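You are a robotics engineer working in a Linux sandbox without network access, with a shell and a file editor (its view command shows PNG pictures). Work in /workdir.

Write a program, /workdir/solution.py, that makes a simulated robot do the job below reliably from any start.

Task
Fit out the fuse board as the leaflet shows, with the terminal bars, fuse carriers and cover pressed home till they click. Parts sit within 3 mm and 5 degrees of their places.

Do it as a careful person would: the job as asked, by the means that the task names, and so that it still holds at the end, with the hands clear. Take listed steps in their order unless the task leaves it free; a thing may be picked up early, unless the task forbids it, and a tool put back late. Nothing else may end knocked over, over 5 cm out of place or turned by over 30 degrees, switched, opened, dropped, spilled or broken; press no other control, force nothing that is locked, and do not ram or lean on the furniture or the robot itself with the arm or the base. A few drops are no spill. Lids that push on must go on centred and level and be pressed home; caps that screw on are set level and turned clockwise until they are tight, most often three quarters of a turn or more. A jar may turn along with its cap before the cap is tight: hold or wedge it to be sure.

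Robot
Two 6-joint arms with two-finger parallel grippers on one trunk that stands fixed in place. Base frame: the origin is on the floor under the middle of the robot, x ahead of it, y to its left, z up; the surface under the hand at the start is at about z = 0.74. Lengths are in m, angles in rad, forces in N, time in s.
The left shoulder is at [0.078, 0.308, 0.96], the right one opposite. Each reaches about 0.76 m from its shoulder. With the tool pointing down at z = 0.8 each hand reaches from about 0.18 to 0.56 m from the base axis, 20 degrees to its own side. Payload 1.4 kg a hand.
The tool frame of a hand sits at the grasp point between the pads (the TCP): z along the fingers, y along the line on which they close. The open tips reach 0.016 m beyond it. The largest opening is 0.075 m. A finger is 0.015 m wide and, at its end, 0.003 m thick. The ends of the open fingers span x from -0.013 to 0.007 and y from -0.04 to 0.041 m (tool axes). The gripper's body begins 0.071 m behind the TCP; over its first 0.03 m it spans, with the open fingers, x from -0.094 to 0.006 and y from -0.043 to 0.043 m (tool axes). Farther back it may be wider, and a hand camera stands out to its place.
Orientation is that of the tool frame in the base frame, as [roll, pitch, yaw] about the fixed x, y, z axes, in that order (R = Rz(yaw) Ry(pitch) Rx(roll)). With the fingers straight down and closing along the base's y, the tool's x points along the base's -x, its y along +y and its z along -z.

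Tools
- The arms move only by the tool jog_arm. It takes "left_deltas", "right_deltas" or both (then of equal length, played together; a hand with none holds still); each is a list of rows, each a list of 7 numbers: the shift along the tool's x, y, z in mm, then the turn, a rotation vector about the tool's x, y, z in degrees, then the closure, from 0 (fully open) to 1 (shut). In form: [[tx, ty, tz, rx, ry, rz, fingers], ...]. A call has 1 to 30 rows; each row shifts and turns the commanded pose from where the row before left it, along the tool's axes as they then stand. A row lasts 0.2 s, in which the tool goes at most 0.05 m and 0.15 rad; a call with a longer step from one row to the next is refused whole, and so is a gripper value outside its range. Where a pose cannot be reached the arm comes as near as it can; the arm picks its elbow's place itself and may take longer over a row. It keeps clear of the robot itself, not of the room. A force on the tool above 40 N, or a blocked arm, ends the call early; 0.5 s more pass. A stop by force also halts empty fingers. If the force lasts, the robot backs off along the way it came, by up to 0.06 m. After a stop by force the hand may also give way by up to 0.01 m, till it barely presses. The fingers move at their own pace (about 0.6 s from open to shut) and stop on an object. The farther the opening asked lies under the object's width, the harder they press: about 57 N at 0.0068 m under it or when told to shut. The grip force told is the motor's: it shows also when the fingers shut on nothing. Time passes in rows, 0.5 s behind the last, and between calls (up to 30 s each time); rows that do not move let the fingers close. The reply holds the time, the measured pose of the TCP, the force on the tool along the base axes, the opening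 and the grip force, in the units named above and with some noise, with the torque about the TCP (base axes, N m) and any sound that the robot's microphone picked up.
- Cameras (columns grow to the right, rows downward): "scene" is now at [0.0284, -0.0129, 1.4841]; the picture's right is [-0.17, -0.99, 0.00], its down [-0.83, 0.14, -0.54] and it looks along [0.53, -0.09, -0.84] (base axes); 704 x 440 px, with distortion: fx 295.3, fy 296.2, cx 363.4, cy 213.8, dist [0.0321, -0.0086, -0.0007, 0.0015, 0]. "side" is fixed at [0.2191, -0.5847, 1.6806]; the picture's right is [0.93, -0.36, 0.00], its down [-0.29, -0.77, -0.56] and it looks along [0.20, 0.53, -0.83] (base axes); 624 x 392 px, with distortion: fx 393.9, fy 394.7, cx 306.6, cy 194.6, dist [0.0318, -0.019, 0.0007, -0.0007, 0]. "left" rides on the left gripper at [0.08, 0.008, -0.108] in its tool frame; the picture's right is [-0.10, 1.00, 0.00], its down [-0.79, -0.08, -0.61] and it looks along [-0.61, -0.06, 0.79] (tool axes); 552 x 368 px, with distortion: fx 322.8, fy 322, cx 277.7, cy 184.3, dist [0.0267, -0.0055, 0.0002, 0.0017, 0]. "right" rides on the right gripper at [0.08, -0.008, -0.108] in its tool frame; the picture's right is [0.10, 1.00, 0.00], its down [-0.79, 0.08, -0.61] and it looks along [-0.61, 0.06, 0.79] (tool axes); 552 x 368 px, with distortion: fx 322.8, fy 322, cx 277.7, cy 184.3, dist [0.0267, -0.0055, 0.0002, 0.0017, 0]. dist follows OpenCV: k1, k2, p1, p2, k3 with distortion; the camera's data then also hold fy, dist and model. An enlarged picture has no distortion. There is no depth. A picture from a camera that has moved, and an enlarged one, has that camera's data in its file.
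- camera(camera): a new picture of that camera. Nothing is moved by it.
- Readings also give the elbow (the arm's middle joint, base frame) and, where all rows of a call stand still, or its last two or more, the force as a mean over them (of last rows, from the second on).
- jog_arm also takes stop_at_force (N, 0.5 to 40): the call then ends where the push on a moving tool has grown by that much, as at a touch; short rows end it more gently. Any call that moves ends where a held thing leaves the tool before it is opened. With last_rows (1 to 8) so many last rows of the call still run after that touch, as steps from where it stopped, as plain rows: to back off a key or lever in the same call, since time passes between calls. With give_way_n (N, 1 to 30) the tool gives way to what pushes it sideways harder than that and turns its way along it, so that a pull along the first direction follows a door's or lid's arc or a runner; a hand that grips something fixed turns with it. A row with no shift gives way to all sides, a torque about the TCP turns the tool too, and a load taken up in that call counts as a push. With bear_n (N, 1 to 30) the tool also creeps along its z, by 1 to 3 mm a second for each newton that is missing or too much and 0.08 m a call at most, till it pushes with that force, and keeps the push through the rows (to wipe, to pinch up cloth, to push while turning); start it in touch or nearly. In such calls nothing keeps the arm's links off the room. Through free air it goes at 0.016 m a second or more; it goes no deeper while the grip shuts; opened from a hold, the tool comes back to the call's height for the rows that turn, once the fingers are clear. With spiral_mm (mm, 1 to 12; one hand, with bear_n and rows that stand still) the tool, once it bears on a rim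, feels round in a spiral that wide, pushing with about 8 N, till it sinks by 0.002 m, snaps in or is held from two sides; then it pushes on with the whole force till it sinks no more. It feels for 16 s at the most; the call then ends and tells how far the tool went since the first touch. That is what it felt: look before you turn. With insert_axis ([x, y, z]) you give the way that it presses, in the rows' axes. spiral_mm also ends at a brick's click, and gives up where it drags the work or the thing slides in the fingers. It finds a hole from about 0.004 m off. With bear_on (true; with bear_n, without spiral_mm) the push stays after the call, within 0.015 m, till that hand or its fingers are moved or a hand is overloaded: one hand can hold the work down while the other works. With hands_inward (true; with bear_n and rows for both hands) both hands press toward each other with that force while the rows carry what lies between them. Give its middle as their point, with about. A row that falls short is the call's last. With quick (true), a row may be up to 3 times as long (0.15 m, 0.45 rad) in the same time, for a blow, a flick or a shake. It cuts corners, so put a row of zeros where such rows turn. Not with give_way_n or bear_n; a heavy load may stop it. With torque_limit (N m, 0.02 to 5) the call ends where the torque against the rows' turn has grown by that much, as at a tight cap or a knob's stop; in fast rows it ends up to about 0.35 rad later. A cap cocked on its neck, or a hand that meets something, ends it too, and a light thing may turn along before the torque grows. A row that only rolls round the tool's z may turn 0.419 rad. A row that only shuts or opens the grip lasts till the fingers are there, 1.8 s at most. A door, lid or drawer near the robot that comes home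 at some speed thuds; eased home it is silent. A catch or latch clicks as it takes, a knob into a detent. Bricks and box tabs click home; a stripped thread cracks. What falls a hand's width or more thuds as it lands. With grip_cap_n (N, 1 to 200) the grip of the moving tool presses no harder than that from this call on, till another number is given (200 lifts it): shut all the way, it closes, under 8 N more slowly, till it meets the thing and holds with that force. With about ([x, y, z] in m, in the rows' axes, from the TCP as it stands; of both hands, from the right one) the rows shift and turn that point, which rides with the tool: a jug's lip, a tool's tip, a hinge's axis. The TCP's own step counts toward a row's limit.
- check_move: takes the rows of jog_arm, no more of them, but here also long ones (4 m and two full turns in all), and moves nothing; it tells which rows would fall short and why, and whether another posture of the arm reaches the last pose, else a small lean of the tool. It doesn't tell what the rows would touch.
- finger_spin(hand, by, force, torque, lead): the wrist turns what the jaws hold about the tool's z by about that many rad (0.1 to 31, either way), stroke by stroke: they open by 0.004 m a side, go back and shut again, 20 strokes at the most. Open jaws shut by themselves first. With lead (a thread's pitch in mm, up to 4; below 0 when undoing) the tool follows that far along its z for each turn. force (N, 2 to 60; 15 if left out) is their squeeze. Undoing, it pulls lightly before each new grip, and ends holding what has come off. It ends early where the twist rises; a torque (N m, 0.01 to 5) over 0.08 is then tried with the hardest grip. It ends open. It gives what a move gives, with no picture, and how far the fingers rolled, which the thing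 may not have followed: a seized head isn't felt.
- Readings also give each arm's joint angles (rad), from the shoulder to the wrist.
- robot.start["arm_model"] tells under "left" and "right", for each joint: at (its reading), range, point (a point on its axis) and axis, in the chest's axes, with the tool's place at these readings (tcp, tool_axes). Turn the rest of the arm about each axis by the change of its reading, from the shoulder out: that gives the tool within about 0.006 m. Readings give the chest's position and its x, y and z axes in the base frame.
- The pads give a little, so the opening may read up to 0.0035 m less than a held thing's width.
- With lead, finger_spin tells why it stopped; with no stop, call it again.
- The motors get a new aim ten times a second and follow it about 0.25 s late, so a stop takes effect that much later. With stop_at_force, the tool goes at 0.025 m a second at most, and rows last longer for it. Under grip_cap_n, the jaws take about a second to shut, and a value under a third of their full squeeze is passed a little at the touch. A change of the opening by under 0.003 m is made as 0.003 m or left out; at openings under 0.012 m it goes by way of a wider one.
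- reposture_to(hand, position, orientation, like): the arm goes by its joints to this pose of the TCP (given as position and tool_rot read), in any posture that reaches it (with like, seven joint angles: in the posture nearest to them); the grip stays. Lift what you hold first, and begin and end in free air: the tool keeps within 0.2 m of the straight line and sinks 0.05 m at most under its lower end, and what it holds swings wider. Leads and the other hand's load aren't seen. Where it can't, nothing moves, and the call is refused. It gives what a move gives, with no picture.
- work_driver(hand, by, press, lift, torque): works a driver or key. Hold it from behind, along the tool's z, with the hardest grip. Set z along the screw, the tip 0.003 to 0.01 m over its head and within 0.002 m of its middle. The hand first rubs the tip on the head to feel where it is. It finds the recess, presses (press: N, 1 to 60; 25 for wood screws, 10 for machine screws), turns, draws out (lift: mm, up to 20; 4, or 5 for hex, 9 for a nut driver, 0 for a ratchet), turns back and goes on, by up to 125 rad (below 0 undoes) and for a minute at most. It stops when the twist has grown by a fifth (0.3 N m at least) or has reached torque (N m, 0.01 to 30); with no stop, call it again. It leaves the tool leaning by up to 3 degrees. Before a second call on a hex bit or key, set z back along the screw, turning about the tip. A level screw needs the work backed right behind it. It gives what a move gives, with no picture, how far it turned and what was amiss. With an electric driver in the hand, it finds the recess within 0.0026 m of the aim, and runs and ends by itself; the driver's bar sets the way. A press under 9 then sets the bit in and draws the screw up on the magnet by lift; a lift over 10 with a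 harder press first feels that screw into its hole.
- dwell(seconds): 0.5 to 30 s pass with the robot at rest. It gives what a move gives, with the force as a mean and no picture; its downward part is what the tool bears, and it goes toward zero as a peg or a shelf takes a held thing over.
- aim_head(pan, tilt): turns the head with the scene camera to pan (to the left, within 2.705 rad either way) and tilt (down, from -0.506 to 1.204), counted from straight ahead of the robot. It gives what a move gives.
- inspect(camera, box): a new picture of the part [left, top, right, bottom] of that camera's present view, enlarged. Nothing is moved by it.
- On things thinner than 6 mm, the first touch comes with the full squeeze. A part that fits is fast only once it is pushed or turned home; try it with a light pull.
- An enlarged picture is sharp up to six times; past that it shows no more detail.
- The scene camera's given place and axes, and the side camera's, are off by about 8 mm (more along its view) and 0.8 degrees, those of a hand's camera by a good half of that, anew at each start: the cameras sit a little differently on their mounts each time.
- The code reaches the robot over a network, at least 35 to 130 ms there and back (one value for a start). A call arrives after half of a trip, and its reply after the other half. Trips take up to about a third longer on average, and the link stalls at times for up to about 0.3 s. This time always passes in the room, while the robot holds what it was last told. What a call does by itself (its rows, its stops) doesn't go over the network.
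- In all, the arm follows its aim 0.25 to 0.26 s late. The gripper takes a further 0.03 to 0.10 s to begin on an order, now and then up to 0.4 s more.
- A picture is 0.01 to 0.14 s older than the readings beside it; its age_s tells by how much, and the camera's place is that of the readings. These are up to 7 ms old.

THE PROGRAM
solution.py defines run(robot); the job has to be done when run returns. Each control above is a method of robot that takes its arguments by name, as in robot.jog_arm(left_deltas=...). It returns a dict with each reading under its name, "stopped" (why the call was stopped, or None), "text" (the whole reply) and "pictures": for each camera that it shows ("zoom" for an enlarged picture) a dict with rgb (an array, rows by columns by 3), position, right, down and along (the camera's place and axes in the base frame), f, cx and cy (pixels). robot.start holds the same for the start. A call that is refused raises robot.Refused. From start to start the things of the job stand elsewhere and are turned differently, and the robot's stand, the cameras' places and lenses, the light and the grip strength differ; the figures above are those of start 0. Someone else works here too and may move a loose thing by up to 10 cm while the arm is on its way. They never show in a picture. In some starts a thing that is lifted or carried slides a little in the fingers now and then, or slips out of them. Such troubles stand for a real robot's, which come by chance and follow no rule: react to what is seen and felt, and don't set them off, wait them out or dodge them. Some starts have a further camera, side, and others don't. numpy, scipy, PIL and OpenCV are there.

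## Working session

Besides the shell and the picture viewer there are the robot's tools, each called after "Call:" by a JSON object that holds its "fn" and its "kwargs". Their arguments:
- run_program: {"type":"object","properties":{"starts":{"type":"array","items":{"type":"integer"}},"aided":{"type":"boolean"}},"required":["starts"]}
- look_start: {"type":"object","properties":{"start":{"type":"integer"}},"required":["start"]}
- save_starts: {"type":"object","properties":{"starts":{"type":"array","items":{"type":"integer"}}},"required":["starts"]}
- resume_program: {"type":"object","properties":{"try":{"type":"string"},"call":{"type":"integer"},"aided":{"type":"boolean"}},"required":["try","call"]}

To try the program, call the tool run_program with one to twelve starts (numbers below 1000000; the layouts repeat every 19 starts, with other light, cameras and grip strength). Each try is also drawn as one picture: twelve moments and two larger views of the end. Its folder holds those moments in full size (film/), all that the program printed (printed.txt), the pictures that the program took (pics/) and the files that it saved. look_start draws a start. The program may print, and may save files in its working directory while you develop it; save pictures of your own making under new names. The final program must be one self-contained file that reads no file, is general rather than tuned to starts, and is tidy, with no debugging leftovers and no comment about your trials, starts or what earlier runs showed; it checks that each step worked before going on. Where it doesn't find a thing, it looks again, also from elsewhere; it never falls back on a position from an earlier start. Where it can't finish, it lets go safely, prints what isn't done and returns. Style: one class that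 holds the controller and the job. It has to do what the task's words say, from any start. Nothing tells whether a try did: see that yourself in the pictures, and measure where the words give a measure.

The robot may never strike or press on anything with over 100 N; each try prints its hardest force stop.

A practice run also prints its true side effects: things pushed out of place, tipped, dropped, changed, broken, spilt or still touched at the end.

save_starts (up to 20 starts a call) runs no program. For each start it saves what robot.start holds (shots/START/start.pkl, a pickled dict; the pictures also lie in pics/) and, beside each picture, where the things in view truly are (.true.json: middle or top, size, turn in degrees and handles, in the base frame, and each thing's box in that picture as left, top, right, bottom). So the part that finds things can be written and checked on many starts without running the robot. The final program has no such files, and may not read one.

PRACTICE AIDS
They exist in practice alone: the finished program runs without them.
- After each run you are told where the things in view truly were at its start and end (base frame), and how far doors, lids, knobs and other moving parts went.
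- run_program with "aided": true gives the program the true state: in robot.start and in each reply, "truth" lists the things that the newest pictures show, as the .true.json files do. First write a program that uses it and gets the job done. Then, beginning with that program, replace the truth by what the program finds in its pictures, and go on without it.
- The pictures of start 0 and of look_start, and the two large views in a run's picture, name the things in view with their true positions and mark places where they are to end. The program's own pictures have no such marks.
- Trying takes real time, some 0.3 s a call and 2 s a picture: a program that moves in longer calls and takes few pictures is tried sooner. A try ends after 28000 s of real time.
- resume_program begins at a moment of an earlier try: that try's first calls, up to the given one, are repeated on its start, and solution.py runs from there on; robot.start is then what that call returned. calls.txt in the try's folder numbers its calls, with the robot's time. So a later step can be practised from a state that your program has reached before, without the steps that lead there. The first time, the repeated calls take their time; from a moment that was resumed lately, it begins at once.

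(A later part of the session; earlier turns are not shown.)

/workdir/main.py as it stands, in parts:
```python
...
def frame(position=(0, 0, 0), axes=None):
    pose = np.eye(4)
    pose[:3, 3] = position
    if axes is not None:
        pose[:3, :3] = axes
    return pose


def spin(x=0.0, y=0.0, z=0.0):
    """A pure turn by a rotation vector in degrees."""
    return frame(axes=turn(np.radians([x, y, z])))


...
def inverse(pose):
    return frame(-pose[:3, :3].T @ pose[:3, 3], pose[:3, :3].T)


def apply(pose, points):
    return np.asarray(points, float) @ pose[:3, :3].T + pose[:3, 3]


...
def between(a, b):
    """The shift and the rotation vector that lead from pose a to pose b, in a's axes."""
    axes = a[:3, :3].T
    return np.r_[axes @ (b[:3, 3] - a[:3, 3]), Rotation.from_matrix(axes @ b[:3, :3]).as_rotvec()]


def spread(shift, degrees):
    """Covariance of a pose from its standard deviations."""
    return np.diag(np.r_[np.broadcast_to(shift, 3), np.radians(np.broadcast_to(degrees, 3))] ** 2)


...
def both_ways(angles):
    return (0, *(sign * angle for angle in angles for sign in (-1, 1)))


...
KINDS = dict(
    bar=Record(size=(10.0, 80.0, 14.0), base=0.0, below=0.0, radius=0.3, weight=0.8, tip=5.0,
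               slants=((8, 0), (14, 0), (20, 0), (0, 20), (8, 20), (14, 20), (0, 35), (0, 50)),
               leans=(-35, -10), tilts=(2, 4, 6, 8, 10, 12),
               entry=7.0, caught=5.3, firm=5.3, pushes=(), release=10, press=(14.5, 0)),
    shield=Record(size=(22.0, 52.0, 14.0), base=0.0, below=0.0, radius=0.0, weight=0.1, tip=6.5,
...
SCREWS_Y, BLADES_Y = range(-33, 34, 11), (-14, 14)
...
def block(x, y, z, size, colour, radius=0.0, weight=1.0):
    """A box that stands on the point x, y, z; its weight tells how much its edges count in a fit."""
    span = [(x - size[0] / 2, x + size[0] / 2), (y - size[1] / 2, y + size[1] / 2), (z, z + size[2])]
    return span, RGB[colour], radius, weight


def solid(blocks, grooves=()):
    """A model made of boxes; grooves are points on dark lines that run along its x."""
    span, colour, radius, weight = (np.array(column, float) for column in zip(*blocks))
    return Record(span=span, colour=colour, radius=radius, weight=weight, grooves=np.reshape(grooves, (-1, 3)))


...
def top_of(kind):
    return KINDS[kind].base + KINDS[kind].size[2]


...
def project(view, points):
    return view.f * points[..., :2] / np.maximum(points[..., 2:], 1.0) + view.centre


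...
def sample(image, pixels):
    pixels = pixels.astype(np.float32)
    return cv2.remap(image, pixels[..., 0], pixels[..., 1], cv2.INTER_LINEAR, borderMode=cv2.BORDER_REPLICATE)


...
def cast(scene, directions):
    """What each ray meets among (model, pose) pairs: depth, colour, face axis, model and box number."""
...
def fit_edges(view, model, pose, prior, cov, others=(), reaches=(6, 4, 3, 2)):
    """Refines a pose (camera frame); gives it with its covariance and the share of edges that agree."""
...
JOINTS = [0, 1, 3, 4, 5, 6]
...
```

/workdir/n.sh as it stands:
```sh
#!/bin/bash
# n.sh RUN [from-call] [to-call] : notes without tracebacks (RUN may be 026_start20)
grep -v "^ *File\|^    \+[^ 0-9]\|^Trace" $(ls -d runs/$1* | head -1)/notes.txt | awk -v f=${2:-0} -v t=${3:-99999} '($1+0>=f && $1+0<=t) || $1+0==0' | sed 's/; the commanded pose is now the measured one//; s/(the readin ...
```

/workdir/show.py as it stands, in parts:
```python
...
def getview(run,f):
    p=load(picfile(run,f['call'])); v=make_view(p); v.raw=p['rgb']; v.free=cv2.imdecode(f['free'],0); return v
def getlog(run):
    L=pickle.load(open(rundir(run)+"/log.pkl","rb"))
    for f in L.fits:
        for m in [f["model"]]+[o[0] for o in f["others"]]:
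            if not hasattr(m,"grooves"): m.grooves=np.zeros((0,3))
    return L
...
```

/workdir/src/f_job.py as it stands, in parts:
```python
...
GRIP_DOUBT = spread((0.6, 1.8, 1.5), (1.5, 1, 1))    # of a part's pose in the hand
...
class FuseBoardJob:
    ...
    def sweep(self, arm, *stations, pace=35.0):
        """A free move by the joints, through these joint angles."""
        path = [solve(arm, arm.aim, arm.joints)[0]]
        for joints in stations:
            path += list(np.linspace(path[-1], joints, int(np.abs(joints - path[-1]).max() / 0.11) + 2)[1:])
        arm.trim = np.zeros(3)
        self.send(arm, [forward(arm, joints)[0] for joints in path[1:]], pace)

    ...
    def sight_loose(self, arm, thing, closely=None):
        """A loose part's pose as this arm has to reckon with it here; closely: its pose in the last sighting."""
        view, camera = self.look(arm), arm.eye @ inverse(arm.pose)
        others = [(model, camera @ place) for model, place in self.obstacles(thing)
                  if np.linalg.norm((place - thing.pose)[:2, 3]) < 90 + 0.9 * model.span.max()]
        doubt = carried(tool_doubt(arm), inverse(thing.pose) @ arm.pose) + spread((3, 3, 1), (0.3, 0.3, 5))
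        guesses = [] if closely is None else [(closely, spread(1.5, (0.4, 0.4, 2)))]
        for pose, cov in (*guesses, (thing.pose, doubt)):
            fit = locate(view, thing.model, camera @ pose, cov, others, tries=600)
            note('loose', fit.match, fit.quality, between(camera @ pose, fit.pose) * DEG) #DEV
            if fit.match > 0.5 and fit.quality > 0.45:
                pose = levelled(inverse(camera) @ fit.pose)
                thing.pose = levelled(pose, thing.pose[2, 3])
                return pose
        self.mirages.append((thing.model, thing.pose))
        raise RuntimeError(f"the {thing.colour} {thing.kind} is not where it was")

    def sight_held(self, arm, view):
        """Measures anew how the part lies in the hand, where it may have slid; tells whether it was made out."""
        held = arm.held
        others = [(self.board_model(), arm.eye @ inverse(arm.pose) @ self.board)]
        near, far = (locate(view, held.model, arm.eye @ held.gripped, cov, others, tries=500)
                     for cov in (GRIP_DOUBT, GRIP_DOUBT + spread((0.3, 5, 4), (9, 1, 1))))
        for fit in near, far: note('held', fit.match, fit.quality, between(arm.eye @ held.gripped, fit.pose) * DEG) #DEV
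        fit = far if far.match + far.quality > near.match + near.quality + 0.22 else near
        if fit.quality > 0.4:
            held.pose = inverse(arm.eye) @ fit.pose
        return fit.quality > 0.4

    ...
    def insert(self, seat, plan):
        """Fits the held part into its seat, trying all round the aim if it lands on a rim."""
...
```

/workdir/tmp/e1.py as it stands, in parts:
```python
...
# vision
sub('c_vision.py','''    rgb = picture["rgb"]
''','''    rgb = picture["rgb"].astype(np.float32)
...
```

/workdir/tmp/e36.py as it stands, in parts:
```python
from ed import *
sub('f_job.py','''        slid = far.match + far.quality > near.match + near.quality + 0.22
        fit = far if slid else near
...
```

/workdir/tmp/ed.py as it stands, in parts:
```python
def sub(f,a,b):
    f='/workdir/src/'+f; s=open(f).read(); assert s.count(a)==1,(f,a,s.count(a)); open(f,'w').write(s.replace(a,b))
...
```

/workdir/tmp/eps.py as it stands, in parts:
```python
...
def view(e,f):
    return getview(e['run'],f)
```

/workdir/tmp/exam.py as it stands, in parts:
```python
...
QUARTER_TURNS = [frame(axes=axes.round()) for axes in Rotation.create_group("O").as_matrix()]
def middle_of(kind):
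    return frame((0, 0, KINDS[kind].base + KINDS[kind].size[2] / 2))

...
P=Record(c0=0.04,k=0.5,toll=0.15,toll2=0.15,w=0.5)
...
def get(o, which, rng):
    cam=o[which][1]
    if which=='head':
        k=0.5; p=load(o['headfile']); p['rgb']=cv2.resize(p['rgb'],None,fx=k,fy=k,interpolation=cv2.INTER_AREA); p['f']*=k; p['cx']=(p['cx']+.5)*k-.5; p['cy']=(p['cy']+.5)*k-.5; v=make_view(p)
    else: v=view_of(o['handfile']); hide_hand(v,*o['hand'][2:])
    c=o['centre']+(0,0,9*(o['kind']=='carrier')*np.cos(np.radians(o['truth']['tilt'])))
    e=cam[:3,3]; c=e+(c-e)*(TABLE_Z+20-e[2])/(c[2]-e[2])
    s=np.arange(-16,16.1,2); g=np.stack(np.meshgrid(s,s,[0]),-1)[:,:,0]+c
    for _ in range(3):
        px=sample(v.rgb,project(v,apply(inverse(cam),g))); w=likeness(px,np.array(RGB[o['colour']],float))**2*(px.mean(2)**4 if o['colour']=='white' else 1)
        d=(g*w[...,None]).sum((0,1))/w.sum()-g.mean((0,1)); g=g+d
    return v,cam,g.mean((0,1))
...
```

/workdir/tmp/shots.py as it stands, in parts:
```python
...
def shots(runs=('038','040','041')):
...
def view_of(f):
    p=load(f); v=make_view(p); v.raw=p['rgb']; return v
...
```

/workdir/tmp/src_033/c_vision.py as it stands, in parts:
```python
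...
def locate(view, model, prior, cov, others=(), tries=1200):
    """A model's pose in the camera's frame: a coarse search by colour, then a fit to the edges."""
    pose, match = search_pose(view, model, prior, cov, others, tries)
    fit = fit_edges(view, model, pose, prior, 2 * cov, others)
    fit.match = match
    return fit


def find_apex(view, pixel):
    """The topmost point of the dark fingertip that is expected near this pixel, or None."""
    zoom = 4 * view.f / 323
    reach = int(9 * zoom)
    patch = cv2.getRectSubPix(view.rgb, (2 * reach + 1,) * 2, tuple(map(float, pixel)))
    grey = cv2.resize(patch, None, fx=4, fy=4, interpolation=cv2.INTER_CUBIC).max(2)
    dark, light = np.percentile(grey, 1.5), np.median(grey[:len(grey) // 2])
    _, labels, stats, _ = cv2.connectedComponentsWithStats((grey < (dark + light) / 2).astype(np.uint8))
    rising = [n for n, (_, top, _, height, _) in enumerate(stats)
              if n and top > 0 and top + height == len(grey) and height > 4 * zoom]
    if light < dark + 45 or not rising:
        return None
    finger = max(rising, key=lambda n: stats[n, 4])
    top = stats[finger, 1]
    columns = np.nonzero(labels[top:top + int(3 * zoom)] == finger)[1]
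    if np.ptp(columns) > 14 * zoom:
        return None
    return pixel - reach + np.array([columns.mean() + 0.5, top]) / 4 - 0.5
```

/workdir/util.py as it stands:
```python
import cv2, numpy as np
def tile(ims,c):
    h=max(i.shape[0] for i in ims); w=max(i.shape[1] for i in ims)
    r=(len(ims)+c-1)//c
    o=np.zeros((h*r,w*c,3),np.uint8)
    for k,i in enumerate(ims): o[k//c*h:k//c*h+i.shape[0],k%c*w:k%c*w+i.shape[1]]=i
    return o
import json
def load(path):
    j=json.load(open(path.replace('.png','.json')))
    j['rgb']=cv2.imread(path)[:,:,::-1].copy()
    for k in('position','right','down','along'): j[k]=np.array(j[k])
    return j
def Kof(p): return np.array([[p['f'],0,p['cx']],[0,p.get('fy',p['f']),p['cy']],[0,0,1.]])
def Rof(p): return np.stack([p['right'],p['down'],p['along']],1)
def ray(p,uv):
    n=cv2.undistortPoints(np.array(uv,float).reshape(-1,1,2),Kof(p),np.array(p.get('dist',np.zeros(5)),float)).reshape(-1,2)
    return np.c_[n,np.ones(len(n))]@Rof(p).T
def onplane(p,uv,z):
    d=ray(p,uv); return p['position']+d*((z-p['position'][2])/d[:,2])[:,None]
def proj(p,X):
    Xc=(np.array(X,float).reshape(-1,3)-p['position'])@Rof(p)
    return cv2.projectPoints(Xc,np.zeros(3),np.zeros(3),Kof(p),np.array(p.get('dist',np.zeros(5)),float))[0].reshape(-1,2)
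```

View /workdir/runs/042_start97/film.png

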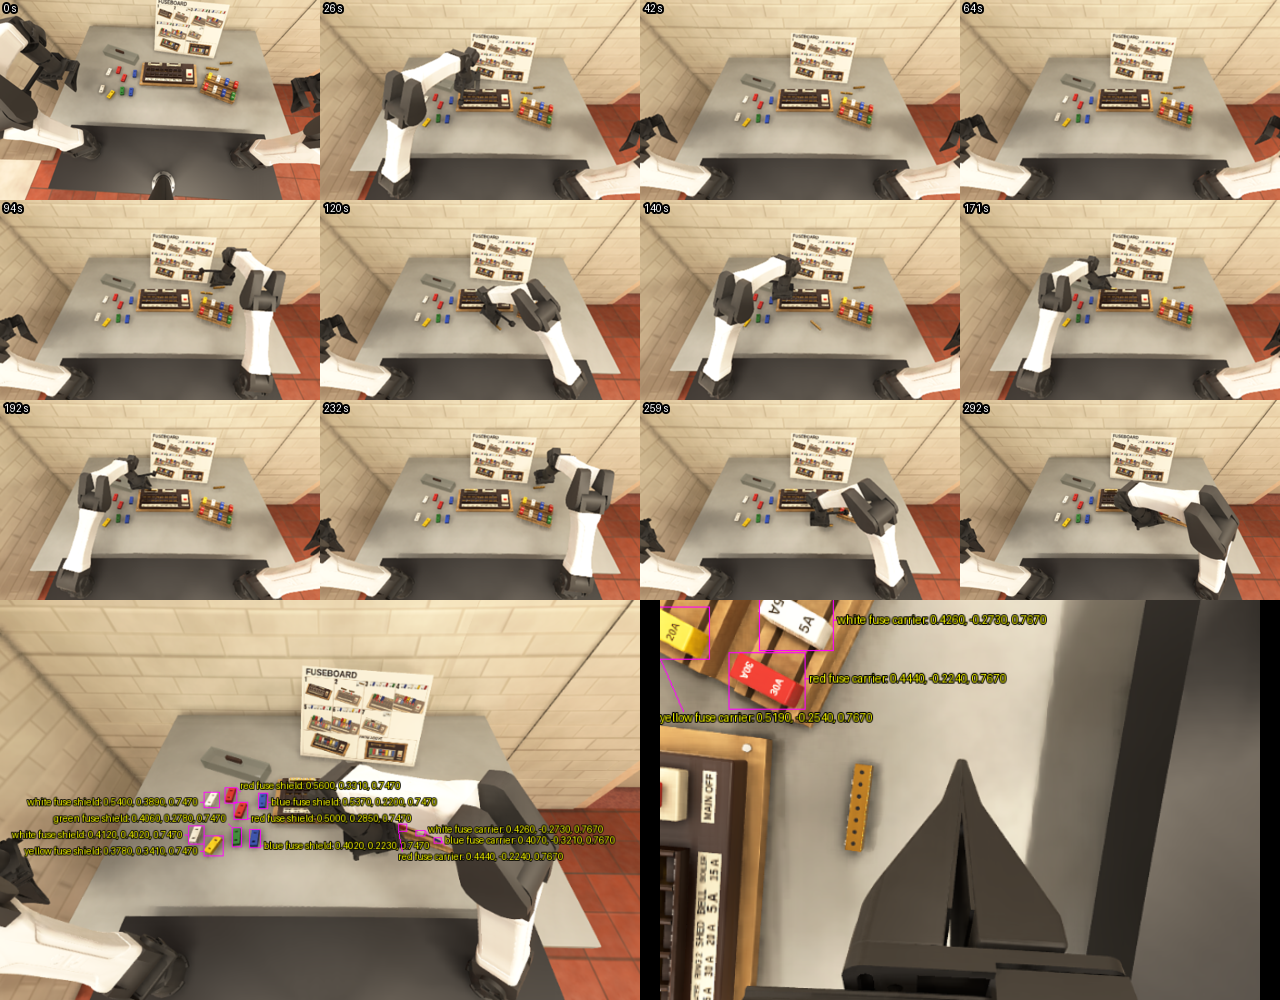

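```bash
cd /workdir; python3 - <<'E'
from show import *
L=getlog('042_start97')
job=pickle.loads(L.states[100]); arm=job['arms'][1]; print(np.degrees(arm.low).round(), np.degrees(arm.high).round())
for n,name,k,r in L.calls:
    if 127<=n<=137:
        rows=k.get('right_deltas',[])
        print(n,name,len(rows),np.array(rows)[:3].tolist() if n>=132 and rows else '',np.degrees(np.array(r['right_joint angles'])[JOINTS]).round(),np.array(r['right_position'])*1000,r['right_opening'])
E
./n.sh 042_start95 106 175 | grep -v "settle" | cut -c1-140 | head -60
```

```text
[-148.  -88.   14.  -88.    2. -118.] [173. 118. 175.  88. 178. 118.]
127 jog_arm 11  [ 44.  60.  77.  68. 111. -41.] [ 364.5 -129.5  770.9] 0.0242
128 jog_arm 3  [ 44.  60.  77.  68. 111. -41.] [ 364.7 -129.3  770.7] 0.0092
129 jog_arm 8  [ 44.  58.  77.  71. 111. -41.] [ 363.1 -130.   788.7] 0.0092
130 jog_arm 8  [ 45.  48.  83.  74. 111. -41.] [ 347.6 -140.3  837. ] 0.0
131 reposture_to 0  [ 45.  48.  83.  74. 111. -41.] [ 347.7 -140.1  836.7] 0.0
132 jog_arm 6 [[4.2, 2.3, -3.6, 0.02, 0.07, 0.0, 1.0], [4.2, 2.4, -3.6, 0.02, 0.07, 0.0, 1.0], [4.2, 2.3, -3.6, 0.03, 0.06, 0.01, 1.0]] [ 45.  43.  85.  78. 111. -40.] [ 337.3 -149.   865.5] 0.0
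133 jog_arm 10 [[3.7, 3.8, -0.9, -0.02, 0.05, -0.01, 1.0], [3.8, 3.8, -0.8, -0.02, 0.06, -0.01, 1.0], [3.7, 3.9, -0.9, -0.02, 0.05, -0.01, 1.0]] [ 46.  31.  98.  77. 111. -39.] [ 298.1 -176.4  897.2] 0.0
134 jog_arm 2 [[14.9, -0.9, -24.1, 0.14, -0.07, -0.02, 1.0], [16.7, 0.8, -23.4, 0.13, -0.06, -0.01, 1.0]] [ 46.  27.  92.  88. 111. -39.] [ 298.6 -178.2  948.3] 0.0
135 reposture_to 0  [ 46.  27.  92.  88. 111. -39.] [ 298.5 -178.1  948.1] 0.0
136 jog_arm 30 [[3.6, 0.2, -5.7, 0.0, -0.0, 0.0, 1.0], [9.5, -4.5, 6.8, -1.78, -0.97, 3.64, 1.0], [9.3, -5.3, 6.5, -1.79, -0.98, 3.63, 1.0]] [ 46.  27.  92.  88. 111. -39.] [ 298.7 -178.4  948.2] 0.0
137 reposture_to 0  [ 46.  27.  92.  88. 111. -39.] [ 298.6 -178.2  948.1] 0.0
 106   241 checkpoint
 106   241 == relay [668.6 -185.4] right 44 0 -50 60.00 126.72 [360.0 -120.0] 45.00
 112   261 loose 0.73 0.90 [-2.5 -4.9 -0.8 -0.5 -0.5 -1.2]
 114   263 loose 0.73 0.90 [-1.7 -0.1 -0.1 -0.3 -0.1 0.4]
 118   272 gripped [-0.1 0.5 0.1] 8.80
 125   291 bear 2 [0.0 0.0] [-1.1 0.4 6.8] [0.6 0.8 7.8] [-0.2 -0.1 -0.2] None
 126   292 eased [0.8 0.7 7.1]
 128   296 == terminal bar 2 right -30 0 0 24.00 42.75 tilt -8.00
 132   304 loose 0.51 0.75 [2.3 -2.1 0.6 -0.0 -0.0 -0.4]
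 134   306 loose 0.46 0.74 [-0.1 -0.5 0.3 0.0 -0.0 0.1]
 134   306 loose 0.45 0.72 [-0.1 -0.5 0.9 0.0 0.0 0.1]
 134   306 MISHAP the brass bar is not where it was
 140   316 stock 17 [] [('bar', 'brass')]
 140   316 survey 17
 143   340 stock 18 [('bar', 'brass', array([ 374., -149.]), (0.75, 0.6))] []
 144   343 checkpoint
 144   343 == terminal bar 2 right -20 0 0 24.00 45.70 tilt -10.00
 147   351 loose 0.53 0.64 [8.9 0.9 0.6 -0.0 -0.2 -0.8]
 149   354 loose 0.54 0.67 [0.5 0.5 -0.2 -0.1 0.0 0.4]
 153   363 gripped [0.8 -0.2 0.2] 9.20
 159   374 held 0.61 0.60 [0.0 0.1 0.6 -0.2 0.0 0.5]
 159   374 held 0.69 0.60 [0.1 -9.6 2.8 5.3 0.1 0.3]
 159   374 board 0.79 0.85 [-2.2 0.7 -0.5 -0.0 -0.2 0.1] [0.3 0.2 0.3 0.2 0.1 0.1]
 164   382 held 0.72 0.63 [0.1 0.3 0.5 0.3 0.0 0.4]
 164   382 held 0.73 0.63 [0.0 0.3 0.5 0.4 -0.0 0.5]
 164   382 board 0.73 0.73 [1.1 -0.5 -3.1 -0.0 0.1 -0.0] [0.3 0.3 0.3 0.3 0.2 0.2]
 164   382 off [-0.5 -0.9 16.1]
 166   389 bear 4 [0.0 0.0] [-1.0 0.0 4.1] [2.6 3.3 8.8] [-0.9 0.8 -0.1] False
 168   391 held 0.65 0.64 [-0.1 0.1 0.5 -0.3 -0.0 0.7]
 168   391 held 0.69 0.61 [0.0 -10.0 1.0 3.2 -0.0 -0.2]
 168   391 board 0.77 0.88 [-1.1 0.2 1.7 -0.1 -0.2 -0.0] [0.3 0.2 0.3 0.2 0.1 0.1]
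 171   396 held 0.65 0.74 [-0.2 0.2 0.1 0.0 -0.1 0.7]
 171   396 held 0.64 0.79 [-0.2 -0.7 -0.3 -3.2 -0.3 0.9]
 171   396 board 0.79 0.90 [-0.6 0.2 0.4 -0.0 0.0 -0.0] [0.2 0.2 0.3 0.2 0.1 0.1]
 171   396 off [-0.4 -0.7 9.6]
 173   403 bear 4 [0.0 0.0] [-1.0 -1.5 4.3] [2.1 2.1 7.6] [-0.6 0.4 -0.0] False
 175   405 held 0.74 0.71 [-0.0 0.2 0.6 0.1 -0.0 0.3]
 175   405 held 0.72 0.71 [-0.0 0.2 0.6 0.1 -0.0 0.4]
 175   405 board 0.73 0.84 [0.4 0.3 0.3 -0.0 -0.0 0.0] [0.3 0.2 0.3 0.2 0.2 0.1]
```

```bash
cd /workdir; ./n.sh 042_start95 175 325 | grep "bear\|==\|off\|loose\|gripped\|seated\|eased\|heard" | cut -c1-120 | head -60; python3 show.py 042_start95 114,132,149,164,171,278 3 >/dev/null 2>&1 || grep inspect runs/042_start95/calls.txt | awk '$1>260 && $1<310 {printf $1" "}'
```

```text
 178   410 off [-1.1 1.4 11.6]
 180   417 bear 4 [0.0 0.0] [2.2 -0.8 4.4] [2.4 1.7 7.8] [-0.5 0.7 0.0] False
 185   424 off [-1.4 1.3 14.6]
 188   432 bear 4 [0.0 0.0] [-3.5 -1.0 3.8] [2.0 2.8 9.0] [-0.7 0.5 -0.0] False
 194   442 off [-0.7 1.0 12.6]
 197   450 bear 4 [0.0 0.0] [-3.6 -0.9 4.3] [1.9 2.8 8.0] [-0.4 0.7 -0.2] False
 201   456 off [0.7 -2.5 10.2]
 204   464 bear 4 [0.0 0.0] [-4.2 -2.3 4.8] [2.9 0.9 8.4] [-0.5 0.4 -0.1] False
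 209   471 off [-0.1 0.8 17.3]
 211   478 bear 4 [0.0 0.0] [6.8 2.3 4.0] [2.6 3.2 9.8] [-0.5 0.8 -0.3] False
 215   483 off [1.3 -1.6 9.5]
 219   493 bear 4 [0.0 0.0] [-0.4 -0.6 4.5] [2.9 1.3 8.5] [-0.8 0.6 -0.3] False
 225   503 off [-0.8 1.2 10.9]
 228   511 bear 4 [0.0 0.0] [4.4 0.5 4.5] [1.7 1.5 8.0] [-0.3 0.3 -0.1] False
 233   518 off [1.4 -0.8 16.3]
 238   530 bear 4 [0.0 0.0] [-4.4 -1.5 3.7] [2.9 1.1 10.9] [-0.7 0.8 0.1] False
 244   540 off [-1.4 1.0 14.7]
 248   550 bear 4 [0.0 0.0] [-3.4 -1.2 3.4] [3.8 3.1 10.5] [-0.8 1.1 -0.3] False
 254   559 off [0.4 -1.0 14.3]
 256   565 bear 4 [0.0 0.0] [-4.8 -1.5 4.7] [3.9 2.5 11.5] [-1.0 0.9 -0.3] False
 262   580 bear 2 [0.0 0.0] [2.2 -0.7 1.4] [1.6 -0.1 4.6] [-0.1 -0.3 -0.2] None
 263   581 eased [1.1 0.8 3.7]
 271   607 == terminal bar 2 right -30 0 0 24.00 73.13 tilt -8.00
 275   618 loose 0.66 0.91 [1.6 4.6 2.8 0.3 -0.1 -0.1]
 277   620 loose 0.61 0.92 [0.6 1.2 0.1 0.1 0.0 -0.0]
 279   625 gripped [0.6 0.7 0.5] 9.40
 290   654 off [0.1 0.7 13.9]
 292   660 bear 4 [0.0 0.0] [-3.6 -1.1 3.2] [-0.3 0.6 6.8] [-0.1 0.3 0.1] False
 297   668 off [0.8 -1.7 13.6]
 302   680 bear 4 [0.0 0.0] [-2.8 -0.6 4.0] [1.3 0.6 5.1] [-0.3 0.2 0.2] False
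 303   681 eased [1.3 1.4 5.6]
 306   685 seated 0.73 0.79 [0.3 0.1 2.7 0.0 0.0 0.0]
 307   686 == push terminal bar 2 right False 0 [5.2 -39.8 14.4] 17.06
 311   694 seated 0.68 0.83 [-0.6 0.1 2.9 0.1 -2.7 0.3]
 317   707 bear 4 [0.0 0.0] [1.0 1.3 4.8] [0.9 0.1 2.9] [-0.2 -0.5 -0.1] False
 318   710 bear 10 [0.0 0.0] [-1.0 -0.5 10.0] [-0.0 0.2 3.7] [-0.1 -0.1 -0.2] False
 319   711 TEXT heard: snap
 319   711 bear 14 [0.0 0.0] [-0.3 0.0 16.0] [-0.9 -0.6 3.1] [0.4 -0.3 -0.5] True
 325   720 seated 0.66 0.91 [-0.9 -0.0 1.6 0.0 -2.7 0.0]
268 269 270 275 277 287 290 295 297 306 
```

```bash
cd /workdir; grep inspect runs/042_start95/calls.txt | awk '$1>105 && $1<180 {printf $1" "}'; python3 show.py 042_start95 114,134,149,164,171,290 3 120,40,460,300 1.2; python3 -c "
import cv2; print(cv2.imread('tmp/a.png').shape)"
```

```text
112 114 132 134 138 139 140 143 147 149 159 164 168 171 175 178 (624, 1224, 3)
```

View /workdir/tmp/a.png

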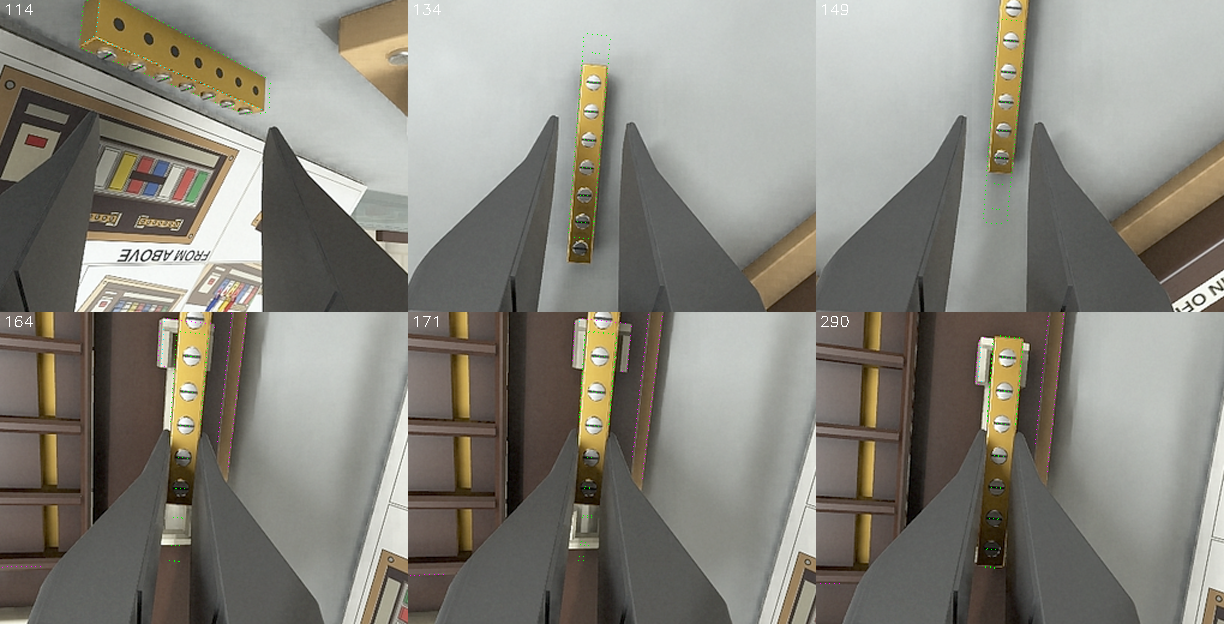

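```bash
cd /workdir/tmp; cat > e37.py <<'E'
from ed import *
sub('c_vision.py','''def find_apex(''','''def locate_part(view, model, prior, cov, others, tries):
    """Like locate; but a row of screws also fits when it is whole screws off, so those places are compared."""
    shifts = both_ways((SCREWS_Y.step, 2 * SCREWS_Y.step)) if len(model.grooves) else [0]
    return max((locate(view, model, prior @ frame((0, shift, 0)), cov, others, tries) for shift in shifts),
               key=lambda fit: fit.match + fit.quality)


def find_apex(''')
sub('f_job.py','''            fit = locate(view, thing.model, camera @ pose, cov, others, tries=600)''','''            fit = locate_part(view, thing.model, camera @ pose, cov, others, tries=600)''')
sub('f_job.py','''        near, far = (locate(view, held.model, arm.eye @ held.gripped, cov, others, tries=500)
                     for cov in (GRIP_DOUBT, GRIP_DOUBT + spread((0.3, 5, 4), (9, 1, 1))))
''','''        near = locate(view, held.model, arm.eye @ held.gripped, GRIP_DOUBT, others, tries=500)
        far = locate_part(view, held.model, arm.eye @ held.gripped, GRIP_DOUBT + SLIDE_DOUBT, others, tries=500)
''')
sub('f_job.py','''SHAKE = ''','''SLIDE_DOUBT = spread((0.3, 5, 4), (9, 1, 1))    # and what is added to that if the part has slid
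SHAKE = ''')
sub('f_job.py','''        for joints in stations:
            path +=''','''        for joints in np.clip(stations, arm.low + 0.04, arm.high - 0.04):
            path +=''')
E
python3 e37.py; cd ..; python3 build.py; cat > tmp/t_bar.py <<'E'
import sys; sys.path.insert(0,'/workdir')
from show import *
import glob
n=0; ch=[]
for run in sys.argv[1:]:
  for d in sorted(glob.glob(f'runs/{run}*')):
    r=d.split('/')[-1]; L=getlog(r); out=[]
    for f in L.fits:
        if len(f['model'].grooves) and f['tries'] in (500,600) and (f['tries']==600 or f['cov'][1,1]>20):
            v=getview(r,f); a=f['fit']; b=locate_part(v,f['model'],f['prior'],f['cov'],f['others'],f['tries']); n+=1
            dy=between(a.pose,b.pose)[1]
            if abs(dy)>2: out.append(f"{f['call']}:{dy:.0f} ({a.match:.2f},{a.quality:.2f})->({b.match:.2f},{b.quality:.2f})")
    print(r,*out[:7],len(out),flush=True)
print(n)
E
python3 tmp/t_bar.py 042 033_start85 033_start86 033_start87
```

```text
042_start95 132:11 (0.51,0.75)->(0.63,0.95) 134:11 (0.46,0.74)->(0.57,0.89) 134:11 (0.45,0.72)->(0.58,0.89) 147:22 (0.53,0.64)->(0.73,0.98) 149:22 (0.54,0.67)->(0.70,0.97) 159:-13 (0.69,0.60)->(0.81,0.79) 164:-22 (0.73,0.63)->(0.78,0.81) 30
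042_start96 142:-22 (0.10,0.00)->(0.13,0.00) 1
042_start97 0
042_start98 42:-3 (0.72,0.87)->(0.71,0.89) 1
033_start85 114:3 (0.73,0.63)->(0.72,0.79) 1
033_start86 72:-10 (0.72,0.87)->(0.78,0.90) 76:11 (0.85,0.77)->(0.79,0.97) 89:4 (0.72,0.85)->(0.67,1.00) 94:8 (0.70,0.60)->(0.70,0.80) 4
033_start87 92:-9 (0.74,0.73)->(0.70,0.78) 1
123
```

```bash
cd /workdir; cat > tmp/mark.py <<'E'
from exam import *
def grid(centre, size, count=7):
    return np.array(list(product(*(np.linspace(-side / 2, side / 2, count if side else 1) for side in size)))) + centre
def marks_for(kind):
    top=top_of(kind)
    if kind=='bar': return [((0,0,1),(0,y,top+1),(4,4,0)) for y in SCREWS_Y]+[((s,0,0),(5*s,y,P.hole),(0,3,3)) for y in SCREWS_Y for s in (-1,1)]
    if kind=='shield': return [((0,0,s),(0,y,z),(P.sx,P.sy,0)) for y in BLADES_Y for s,z in ((1,top-P.sunk),(-1,0))]
    return [((0,0,1),(0,y,top),(12,5,0)) for y in (-13,13)]
P.hole=6; P.sx=6; P.sy=2.6; P.sunk=3; P.sat=dict(bar=.3,shield=.6,carrier=.12); P.t=.35
def markings2(view, kind, colour, pose):
    def seen(points): return sample(view.rgb, project(view, apply(pose, points))[None])[0] + 1
    def orange(c): return (c[:,2]<0.45*c[:,0])&(c[:,1]<0.77*c[:,0])&(c[:,1]>P.g*c[:,0])
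    def odd(c,plain,sat): return np.minimum(np.linalg.norm(c-plain,axis=-1)/np.linalg.norm(plain,axis=-1)/sat,1)
    size=np.array(KINDS[kind].size); middle=middle_of(kind)[:3,3]; eye=inverse(pose)[:3,3]-middle; eye/=np.linalg.norm(eye); a=b=0
    for normal,centre,extent in marks_for(kind):
        facing=eye@normal
        if facing>0.1:
            plain=np.median(seen(grid(middle+size/2*normal,(size-3)*(1-np.abs(normal)),11)),0)
            c=seen(grid(centre,extent))
            a+=facing*(odd(c,plain,P.sat[kind])*(~orange(c) if kind=='carrier' else 1)-P.t).mean()
    if kind=='carrier':
        pts=np.concatenate([grid((0,y,-9.5),(4,0,15)) for y in BLADES_Y]); body=solid([block(0,0,0,size+1,colour)])
        vis=cast([(body,pose)],apply(pose,pts)).depth>1
        c=seen(pts); side=np.minimum(*(odd(c,seen(pts+(0,s,0)),.2) for s in (-5,5)))
        b=2*((side*orange(c)-.25)*vis).mean()
    return a,b
P.g=0.3
def run(which,show=True):
    S=shots(); R=pickle.load(open(f'/workdir/tmp/exam_{which}.pkl','rb')); bad=[]
    for n,o in enumerate(S):
        if n not in V: V[n]=get(o,which,None)
        v,cam,c=V[n]; shape=KINDS[o['kind']]; best=max(R[n],key=lambda r:r[0]+.07*r[1]); alts=[]
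        for turned in QUARTER_TURNS:
            if np.allclose(np.abs(turned[:3,:3])@shape.size,shape.size) and turned[:3,1].sum()>0:
                pose=best[2]@turned@inverse(middle_of(o['kind'])); a,b=markings2(v,o['kind'],o['colour'],inverse(cam)@pose); alts.append((a+b,a,b,np.degrees(np.arccos(np.clip(pose[2,2],-1,1)))))
        alts.sort(key=lambda x:-x[0]); ok=abs(alts[0][3]-o['truth']['tilt'])<8
        if not ok: bad.append(n)
        if show and (not ok or alts[0][0]-alts[1][0]<.25): print(n,o['kind'][0],o['colour'],f"t{o['truth']['tilt']}",*(f"| {a:.2f} {b:.2f} t{t:.0f}" for _,a,b,t in alts[:3]),'' if ok else 'XXX')
    return bad
V={}
if __name__=='__main__':
    print(run('head'))
    for k,vals in dict(sunk=(2,2.5,4,5),sy=(2,3.5),sx=(4,7)).items():
        old=getattr(P,k)
        for x in vals: setattr(P,k,x); print(k,x,run('head',False))
        setattr(P,k,old)
E
cd tmp; python3 exam.py head > /dev/null; python3 mark.py
```

```text
1 s red t0 | 0.46 0.00 t180 | 0.43 0.00 t0 XXX
2 s white t0 | 0.93 0.00 t180 | 0.37 0.00 t0 XXX
3 s blue t0 | 1.02 0.00 t0 | 0.96 0.00 t180 
4 s red t0 | 0.81 0.00 t180 | 0.75 0.00 t0 XXX
5 s yellow t0 | 0.59 0.00 t0 | 0.56 0.00 t180 
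6 s white t90 | 0.12 0.00 t90 | 0.06 0.00 t90 
7 s blue t0 | 0.71 0.00 t180 | 0.39 0.00 t0 XXX
12 c red t47 | 1.12 -0.01 t72 | 0.32 0.35 t45 | 0.00 -0.46 t108 XXX
14 c white t41 | 0.38 0.19 t41 | 0.59 -0.24 t92 | 0.00 -0.32 t88 
16 s green t0 | 1.03 0.00 t180 | 0.97 0.00 t0 XXX
17 s red t0 | 0.55 0.00 t0 | 0.50 0.00 t180 
19 s blue t0 | 1.04 0.00 t0 | 0.97 0.00 t180 
20 s red t0 | 0.47 0.00 t180 | 0.45 0.00 t0 XXX
21 s yellow t0 | 0.59 0.00 t0 | 0.53 0.00 t180 
22 s white t0 | 0.54 0.00 t0 | 0.32 0.00 t180 
23 s blue t90 | 0.11 0.00 t90 | 0.06 0.00 t90 
25 c red t180 | 0.58 0.00 t0 | 0.00 0.19 t180 | 0.00 -0.50 t90 XXX
27 c blue t180 | 0.71 -0.06 t0 | 0.00 0.48 t180 | 0.11 -0.32 t90 XXX
32 s green t0 | 0.95 0.00 t0 | 0.83 0.00 t180 
33 s red t0 | 0.54 0.00 t180 | 0.54 0.00 t0 XXX
34 s white t0 | 0.73 0.00 t0 | 0.49 0.00 t180 
35 s blue t90 | 0.00 0.00 t90 | 0.00 0.00 t90 
36 s red t0 | 0.63 0.00 t0 | 0.58 0.00 t180 
37 s yellow t0 | 0.81 0.00 t0 | 0.76 0.00 t180 
38 s white t0 | 0.56 0.00 t0 | 0.41 0.00 t180 
39 s blue t0 | 0.71 0.00 t0 | 0.62 0.00 t180 
40 c green t41 | 0.32 -0.03 t41 | 0.44 -0.18 t88 | 0.00 -0.09 t92 
41 c red t180 | 0.62 0.00 t0 | 0.00 0.10 t180 | 0.00 -0.48 t90 XXX
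43 c blue t41 | 0.50 -0.15 t93 | 0.31 -0.17 t40 | 0.00 -0.04 t87 XXX
[1, 2, 4, 7, 12, 16, 20, 25, 27, 33, 41, 43]
sunk 2 [2, 12, 25, 27, 41, 43]
sunk 2.5 [2, 7, 12, 16, 25, 27, 41, 43]
sunk 4 [1, 2, 3, 4, 5, 7, 12, 16, 17, 19, 20, 21, 25, 27, 32, 33, 36, 37, 38, 39, 41, 43]
sunk 5 [1, 2, 3, 4, 5, 7, 12, 16, 17, 18, 19, 20, 21, 22, 25, 27, 32, 33, 34, 36, 37, 38, 39, 41, 43]
sy 2 [1, 2, 4, 7, 12, 16, 20, 25, 27, 33, 41, 43]
sy 3.5 [1, 2, 4, 7, 12, 16, 20, 25, 27, 33, 41, 43]
sx 4 [1, 2, 4, 7, 12, 20, 25, 27, 33, 41, 43]
sx 7 [1, 2, 4, 7, 12, 16, 20, 25, 27, 33, 41, 43]
```

```bash
cd /workdir/tmp; python3 - <<'E'
from shots import *
S=shots(); ims=[]
print([ (n,o['kind'][0],o['colour'],o['truth']['tilt']) for n,o in enumerate(S) if o['truth']['tilt']>3])
for which in ('head','hand'):
  for n in (0,1,2,7,12,25,27,43):
    o=S[n]
    if which not in o: ims.append(np.zeros((170,170,3),np.uint8)); continue
    v=view_of(o[which+'file']); p=apply(inverse(o[which][1]),o['centre']); c=project(v,p); r=int(v.f*36/p[2])
    im=cv2.resize(cv2.getRectSubPix(v.raw,(2*r,2*r),tuple(map(float,c))),(170,170),interpolation=cv2.INTER_AREA)[...,::-1].copy()
    cv2.putText(im,f"{n} t{o['truth']['tilt']} {v.f/p[2]:.1f}px/mm",(2,12),0,.45,(0,0,0)); ims.append(im)
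print(v.f,v.size)
cv2.imwrite('/workdir/tmp/a.png',tile(ims,8))
E
```

```text
[(0, 's', 'green', 180), (6, 's', 'white', 90), (8, 'c', 'green', 47), (9, 'c', 'red', 41), (10, 'c', 'white', 90), (12, 'c', 'red', 47), (13, 'c', 'yellow', 90), (14, 'c', 'white', 41), (15, 'c', 'blue', 90), (23, 's', 'blue', 90), (24, 'c', 'green', 7), (25, 'c', 'red', 180), (26, 'c', 'white', 41), (27, 'c', 'blue', 180), (29, 'c', 'yellow', 90), (35, 's', 'blue', 90), (40, 'c', 'green', 41), (41, 'c', 'red', 180), (42, 'c', 'white', 95), (43, 'c', 'blue', 41), (46, 'c', 'white', 90), (47, 'c', 'blue', 90)]
328.0 [552 372]
```

View /workdir/tmp/a.png

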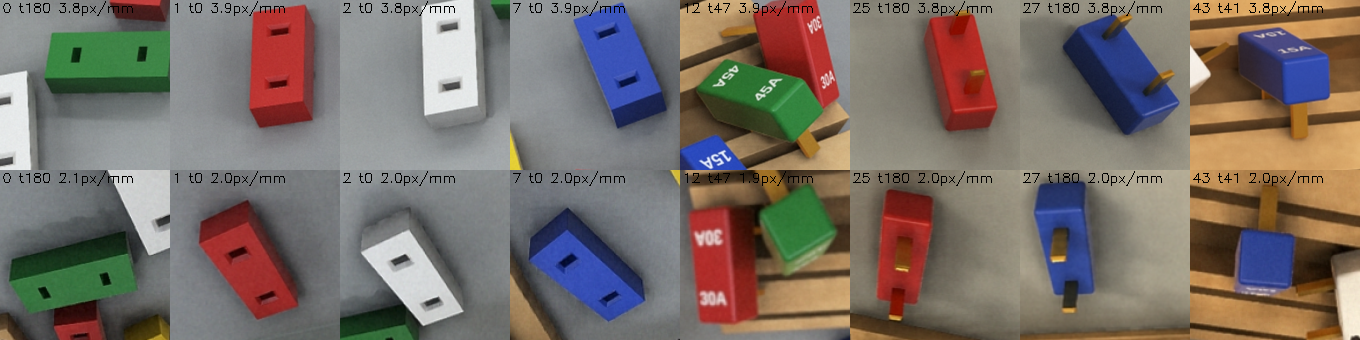

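```bash
cd /workdir/tmp; sed -i 's/k=0.5; p=load/k=1.0; p=load/' exam.py; python3 exam.py head > /dev/null; cat > mark.py <<'E'
from exam import *
def grid(centre, size, count=7):
    return np.array(list(product(*(np.linspace(-side / 2, side / 2, count if side else 1) for side in size)))) + centre
def marks_for(kind):
    top=top_of(kind)
    if kind=='bar': return [((0,0,1),(0,y,top+1),(4,4,0)) for y in SCREWS_Y]+[((s,0,0),(5*s,y,P.hole),(0,3,3)) for y in SCREWS_Y for s in (-1,1)]
    if kind=='shield': return [((0,0,s),(0,y,z),(P.sx,P.sy,0)) for y in BLADES_Y for s,z in ((1,top-P.sunk),(-1,0))]
    return [((0,0,1),(0,y,top),(12,5,0)) for y in (-13,13)]
P.hole=6; P.sx=6; P.sy=2.6; P.sunk=2; P.sat=dict(bar=.3,shield=.6,carrier=.3); P.t=.25; P.bs=.25; P.bt=.35
def odd(c,plain,sat): return np.minimum(np.linalg.norm(c-plain,axis=-1)/np.linalg.norm(plain,axis=-1)/sat,1)
def markings2(view, kind, colour, pose):
    def seen(points): return sample(view.rgb, project(view, apply(pose, points))[None])[0] + 1
    size=np.array(KINDS[kind].size); middle=middle_of(kind)[:3,3]; eye=inverse(pose)[:3,3]-middle; eye/=np.linalg.norm(eye); a=b=0
    for normal,centre,extent in marks_for(kind):
        facing=eye@normal
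        if facing>0.1:
            plain=np.median(seen(grid(middle+size/2*normal,(size-3)*(1-np.abs(normal)),11)),0)
            c=seen(grid(centre,extent))
            a+=facing*(odd(c,plain,P.sat[kind])-P.t).mean()
    if kind=='carrier':
        pts=np.concatenate([grid((0,y,-10),(0,0,14),15) for y in BLADES_Y]); body=solid([block(0,0,0,size+1,colour)])
        vis=cast([(body,pose)],apply(pose,pts)).depth>1
        u=np.cross(eye,(0,0,1)); u/=np.linalg.norm(u); u*=np.abs(u)@(3,1,0)+1.5
        c=seen(pts); side=np.minimum(*(odd(c,seen(pts+s*u),P.bs) for s in (-1,1)))
        b=2*((side-P.bt)*vis).mean()
    return a,b
def funnel(view,pose):
    def seen(points): return sample(view.rgb, project(view, apply(pose, points))[None])[0] + 1
    eye=inverse(pose)[:3,3]; eye/=np.linalg.norm(eye); out=[]
    if eye[2]<0: return funnel(view,pose@frame((0,0,14))@spin(y=180))
    for y in BLADES_Y:
        g=grid((0,y,14),(14,11,0),45); c=seen(g); plain=np.median(c,0); d=np.linalg.norm(c-plain,axis=1)/np.linalg.norm(plain); w=np.maximum(d-.6*d.max(),0)
        m=w@g/w.sum()-(0,y,14); out.append((m[:2]@eye[:2]/np.linalg.norm(eye[:2]), (d>.08).mean()*154,(d>.5*d.max()).mean()*154,d.max()))
    return np.mean(out,0).round(2),eye[2].round(2)
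def run(which,show=True):
    S=shots(); R=pickle.load(open(f'/workdir/tmp/exam_{which}.pkl','rb')); bad=[]
    for n,o in enumerate(S):
        shape=KINDS[o['kind']]; best=max(R[n],key=lambda r:r[0]+.07*r[1]); alts=[]
        if n not in V:
            v,cam,c=get(o,which,None); body=solid([block(0,0,-shape.size[2]/2,shape.size,o['colour'],shape.radius)]); p=inverse(cam)@best[2]
            f=fit_edges(v,body,p,p,spread(2,3),(),(4,3,2)); V[n]=Record(rgb=v.rgb,f=v.f,centre=v.centre),cam,cam@f.pose if P.refine else best[2]
        v,cam,box=V[n]
        for turned in QUARTER_TURNS:
            if np.allclose(np.abs(turned[:3,:3])@shape.size,shape.size) and turned[:3,1].sum()>0:
                pose=box@turned@inverse(middle_of(o['kind'])); a,b=markings2(v,o['kind'],o['colour'],inverse(cam)@pose); alts.append((a+b,a,b,np.degrees(np.arccos(np.clip(pose[2,2],-1,1)))))
        alts.sort(key=lambda x:-x[0]); ok=abs(alts[0][3]-o['truth']['tilt'])<8
        if not ok: bad.append(n)
        if show and (not ok or alts[0][0]-alts[1][0]<.4 or o['kind']=='shield'): print(n,o['kind'][0],o['colour'],f"t{o['truth']['tilt']}",*(f"| {a:.2f} {b:.2f} t{t:.0f}" for _,a,b,t in alts[:2]),*(funnel(v,inverse(cam)@pose) if o['kind']=='shield' else ()),'' if ok else 'XXX')
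    return bad
V={}; P.refine=int(sys.argv[1])
if __name__=='__main__':
    print(run('head'))
    for k,vals in dict(sunk=(1,1.5,2.5),bt=(.25,.45),bs=(.15,.35)).items():
        old=getattr(P,k)
        for x in vals: setattr(P,k,x); print(k,x,run('head',False))
        setattr(P,k,old)
E
python3 mark.py 1
```

```text
0 s green t180 | 1.26 0.00 t178 | 0.94 0.00 t2 [ 0.31 30.8  23.16  0.85] 0.84 
1 s red t0 | 0.95 0.00 t1 | 0.61 0.00 t179 [ 1.49 54.38 21.94  0.7 ] 0.74 
2 s white t0 | 1.15 0.00 t1 | 0.95 0.00 t179 [ 1.09 53.2  23.08  0.74] 0.85 
3 s blue t0 | 1.32 0.00 t1 | 1.17 0.00 t179 [ 0.88 62.66 25.25  0.8 ] 0.9 
4 s red t0 | 1.18 0.00 t1 | 0.94 0.00 t179 [ 1.29 59.96 24.64  0.77] 0.82 
5 s yellow t0 | 1.06 0.00 t1 | 0.78 0.00 t179 [ 1.19 44.72 21.67  0.71] 0.8 
6 s white t90 | 0.33 0.00 t91 | 0.19 0.00 t89 [ 4.06 68.56  9.81  0.67] 0.6 
7 s blue t0 | 1.06 0.00 t2 | 0.57 0.00 t178 [ 1.64 53.42 23.58  0.74] 0.77 
11 c blue t0 | 0.00 0.94 t88 | 0.52 -0.01 t2 XXX
12 c red t47 | 1.09 0.00 t69 | 0.39 0.36 t47 XXX
16 s green t0 | 1.30 0.00 t2 | 1.17 0.00 t178 [ 0.9  62.21 24.41  0.81] 0.87 
17 s red t0 | 1.00 0.00 t1 | 0.67 0.00 t179 [ 1.56 45.86 23.39  0.67] 0.76 
18 s white t0 | 1.07 0.00 t1 | 0.83 0.00 t179 [ 1.22 49.81 22.93  0.69] 0.81 
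19 s blue t0 | 1.29 0.00 t0 | 0.98 0.00 t180 [ 1.39 60.23 24.64  0.78] 0.9 
20 s red t0 | 0.93 0.00 t1 | 0.61 0.00 t179 [ 1.74 51.9  21.52  0.7 ] 0.73 
21 s yellow t0 | 1.03 0.00 t3 | 0.71 0.00 t177 [ 1.42 44.87 22.66  0.65] 0.78 
22 s white t0 | 0.82 0.00 t5 | 0.37 0.00 t175 [ 3.03 40.91 22.02  0.66] 0.7 
23 s blue t90 | 0.22 0.00 t90 | -0.05 0.00 t90 [ 0.67 45.36 18.21  0.65] 0.22 
26 c white t41 | 0.67 0.00 t42 | 0.00 0.27 t138 
30 c white t0 | 0.49 0.00 t1 | 0.00 0.12 t179 
32 s green t0 | 1.26 0.00 t1 | 1.02 0.00 t179 [ 1.   61.07 24.34  0.77] 0.86 
33 s red t0 | 1.06 0.00 t1 | 0.72 0.00 t179 [ 1.61 48.9  22.17  0.68] 0.78 
34 s white t0 | 0.96 0.00 t6 | 0.57 0.00 t174 [ 2.69 48.94 22.24  0.73] 0.72 
35 s blue t90 | 0.00 0.00 t90 | 0.00 0.00 t90 [ 0.75 68.98 22.97  0.25] 0.07 
36 s red t0 | 1.06 0.00 t1 | 0.73 0.00 t179 [ 1.57 49.2  23.04  0.68] 0.78 
37 s yellow t0 | 1.17 0.00 t1 | 0.94 0.00 t179 [ 1.23 56.85 24.03  0.69] 0.82 
38 s white t0 | 0.85 0.00 t5 | 0.47 0.00 t175 [ 2.62 43.16 22.36  0.64] 0.7 
39 s blue t0 | 1.12 0.00 t1 | 0.83 0.00 t179 [ 1.33 53.39 24.34  0.69] 0.81 
41 c red t180 | 0.00 0.64 t177 | 0.43 0.00 t3 
[11, 12]
sunk 1 [11, 12]
sunk 1.5 [11, 12]
sunk 2.5 [11, 12]
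bt 0.25 [11, 12]
bt 0.45 [11, 12]
bs 0.15 [11, 12]
bs 0.35 [11, 12, 41]
```

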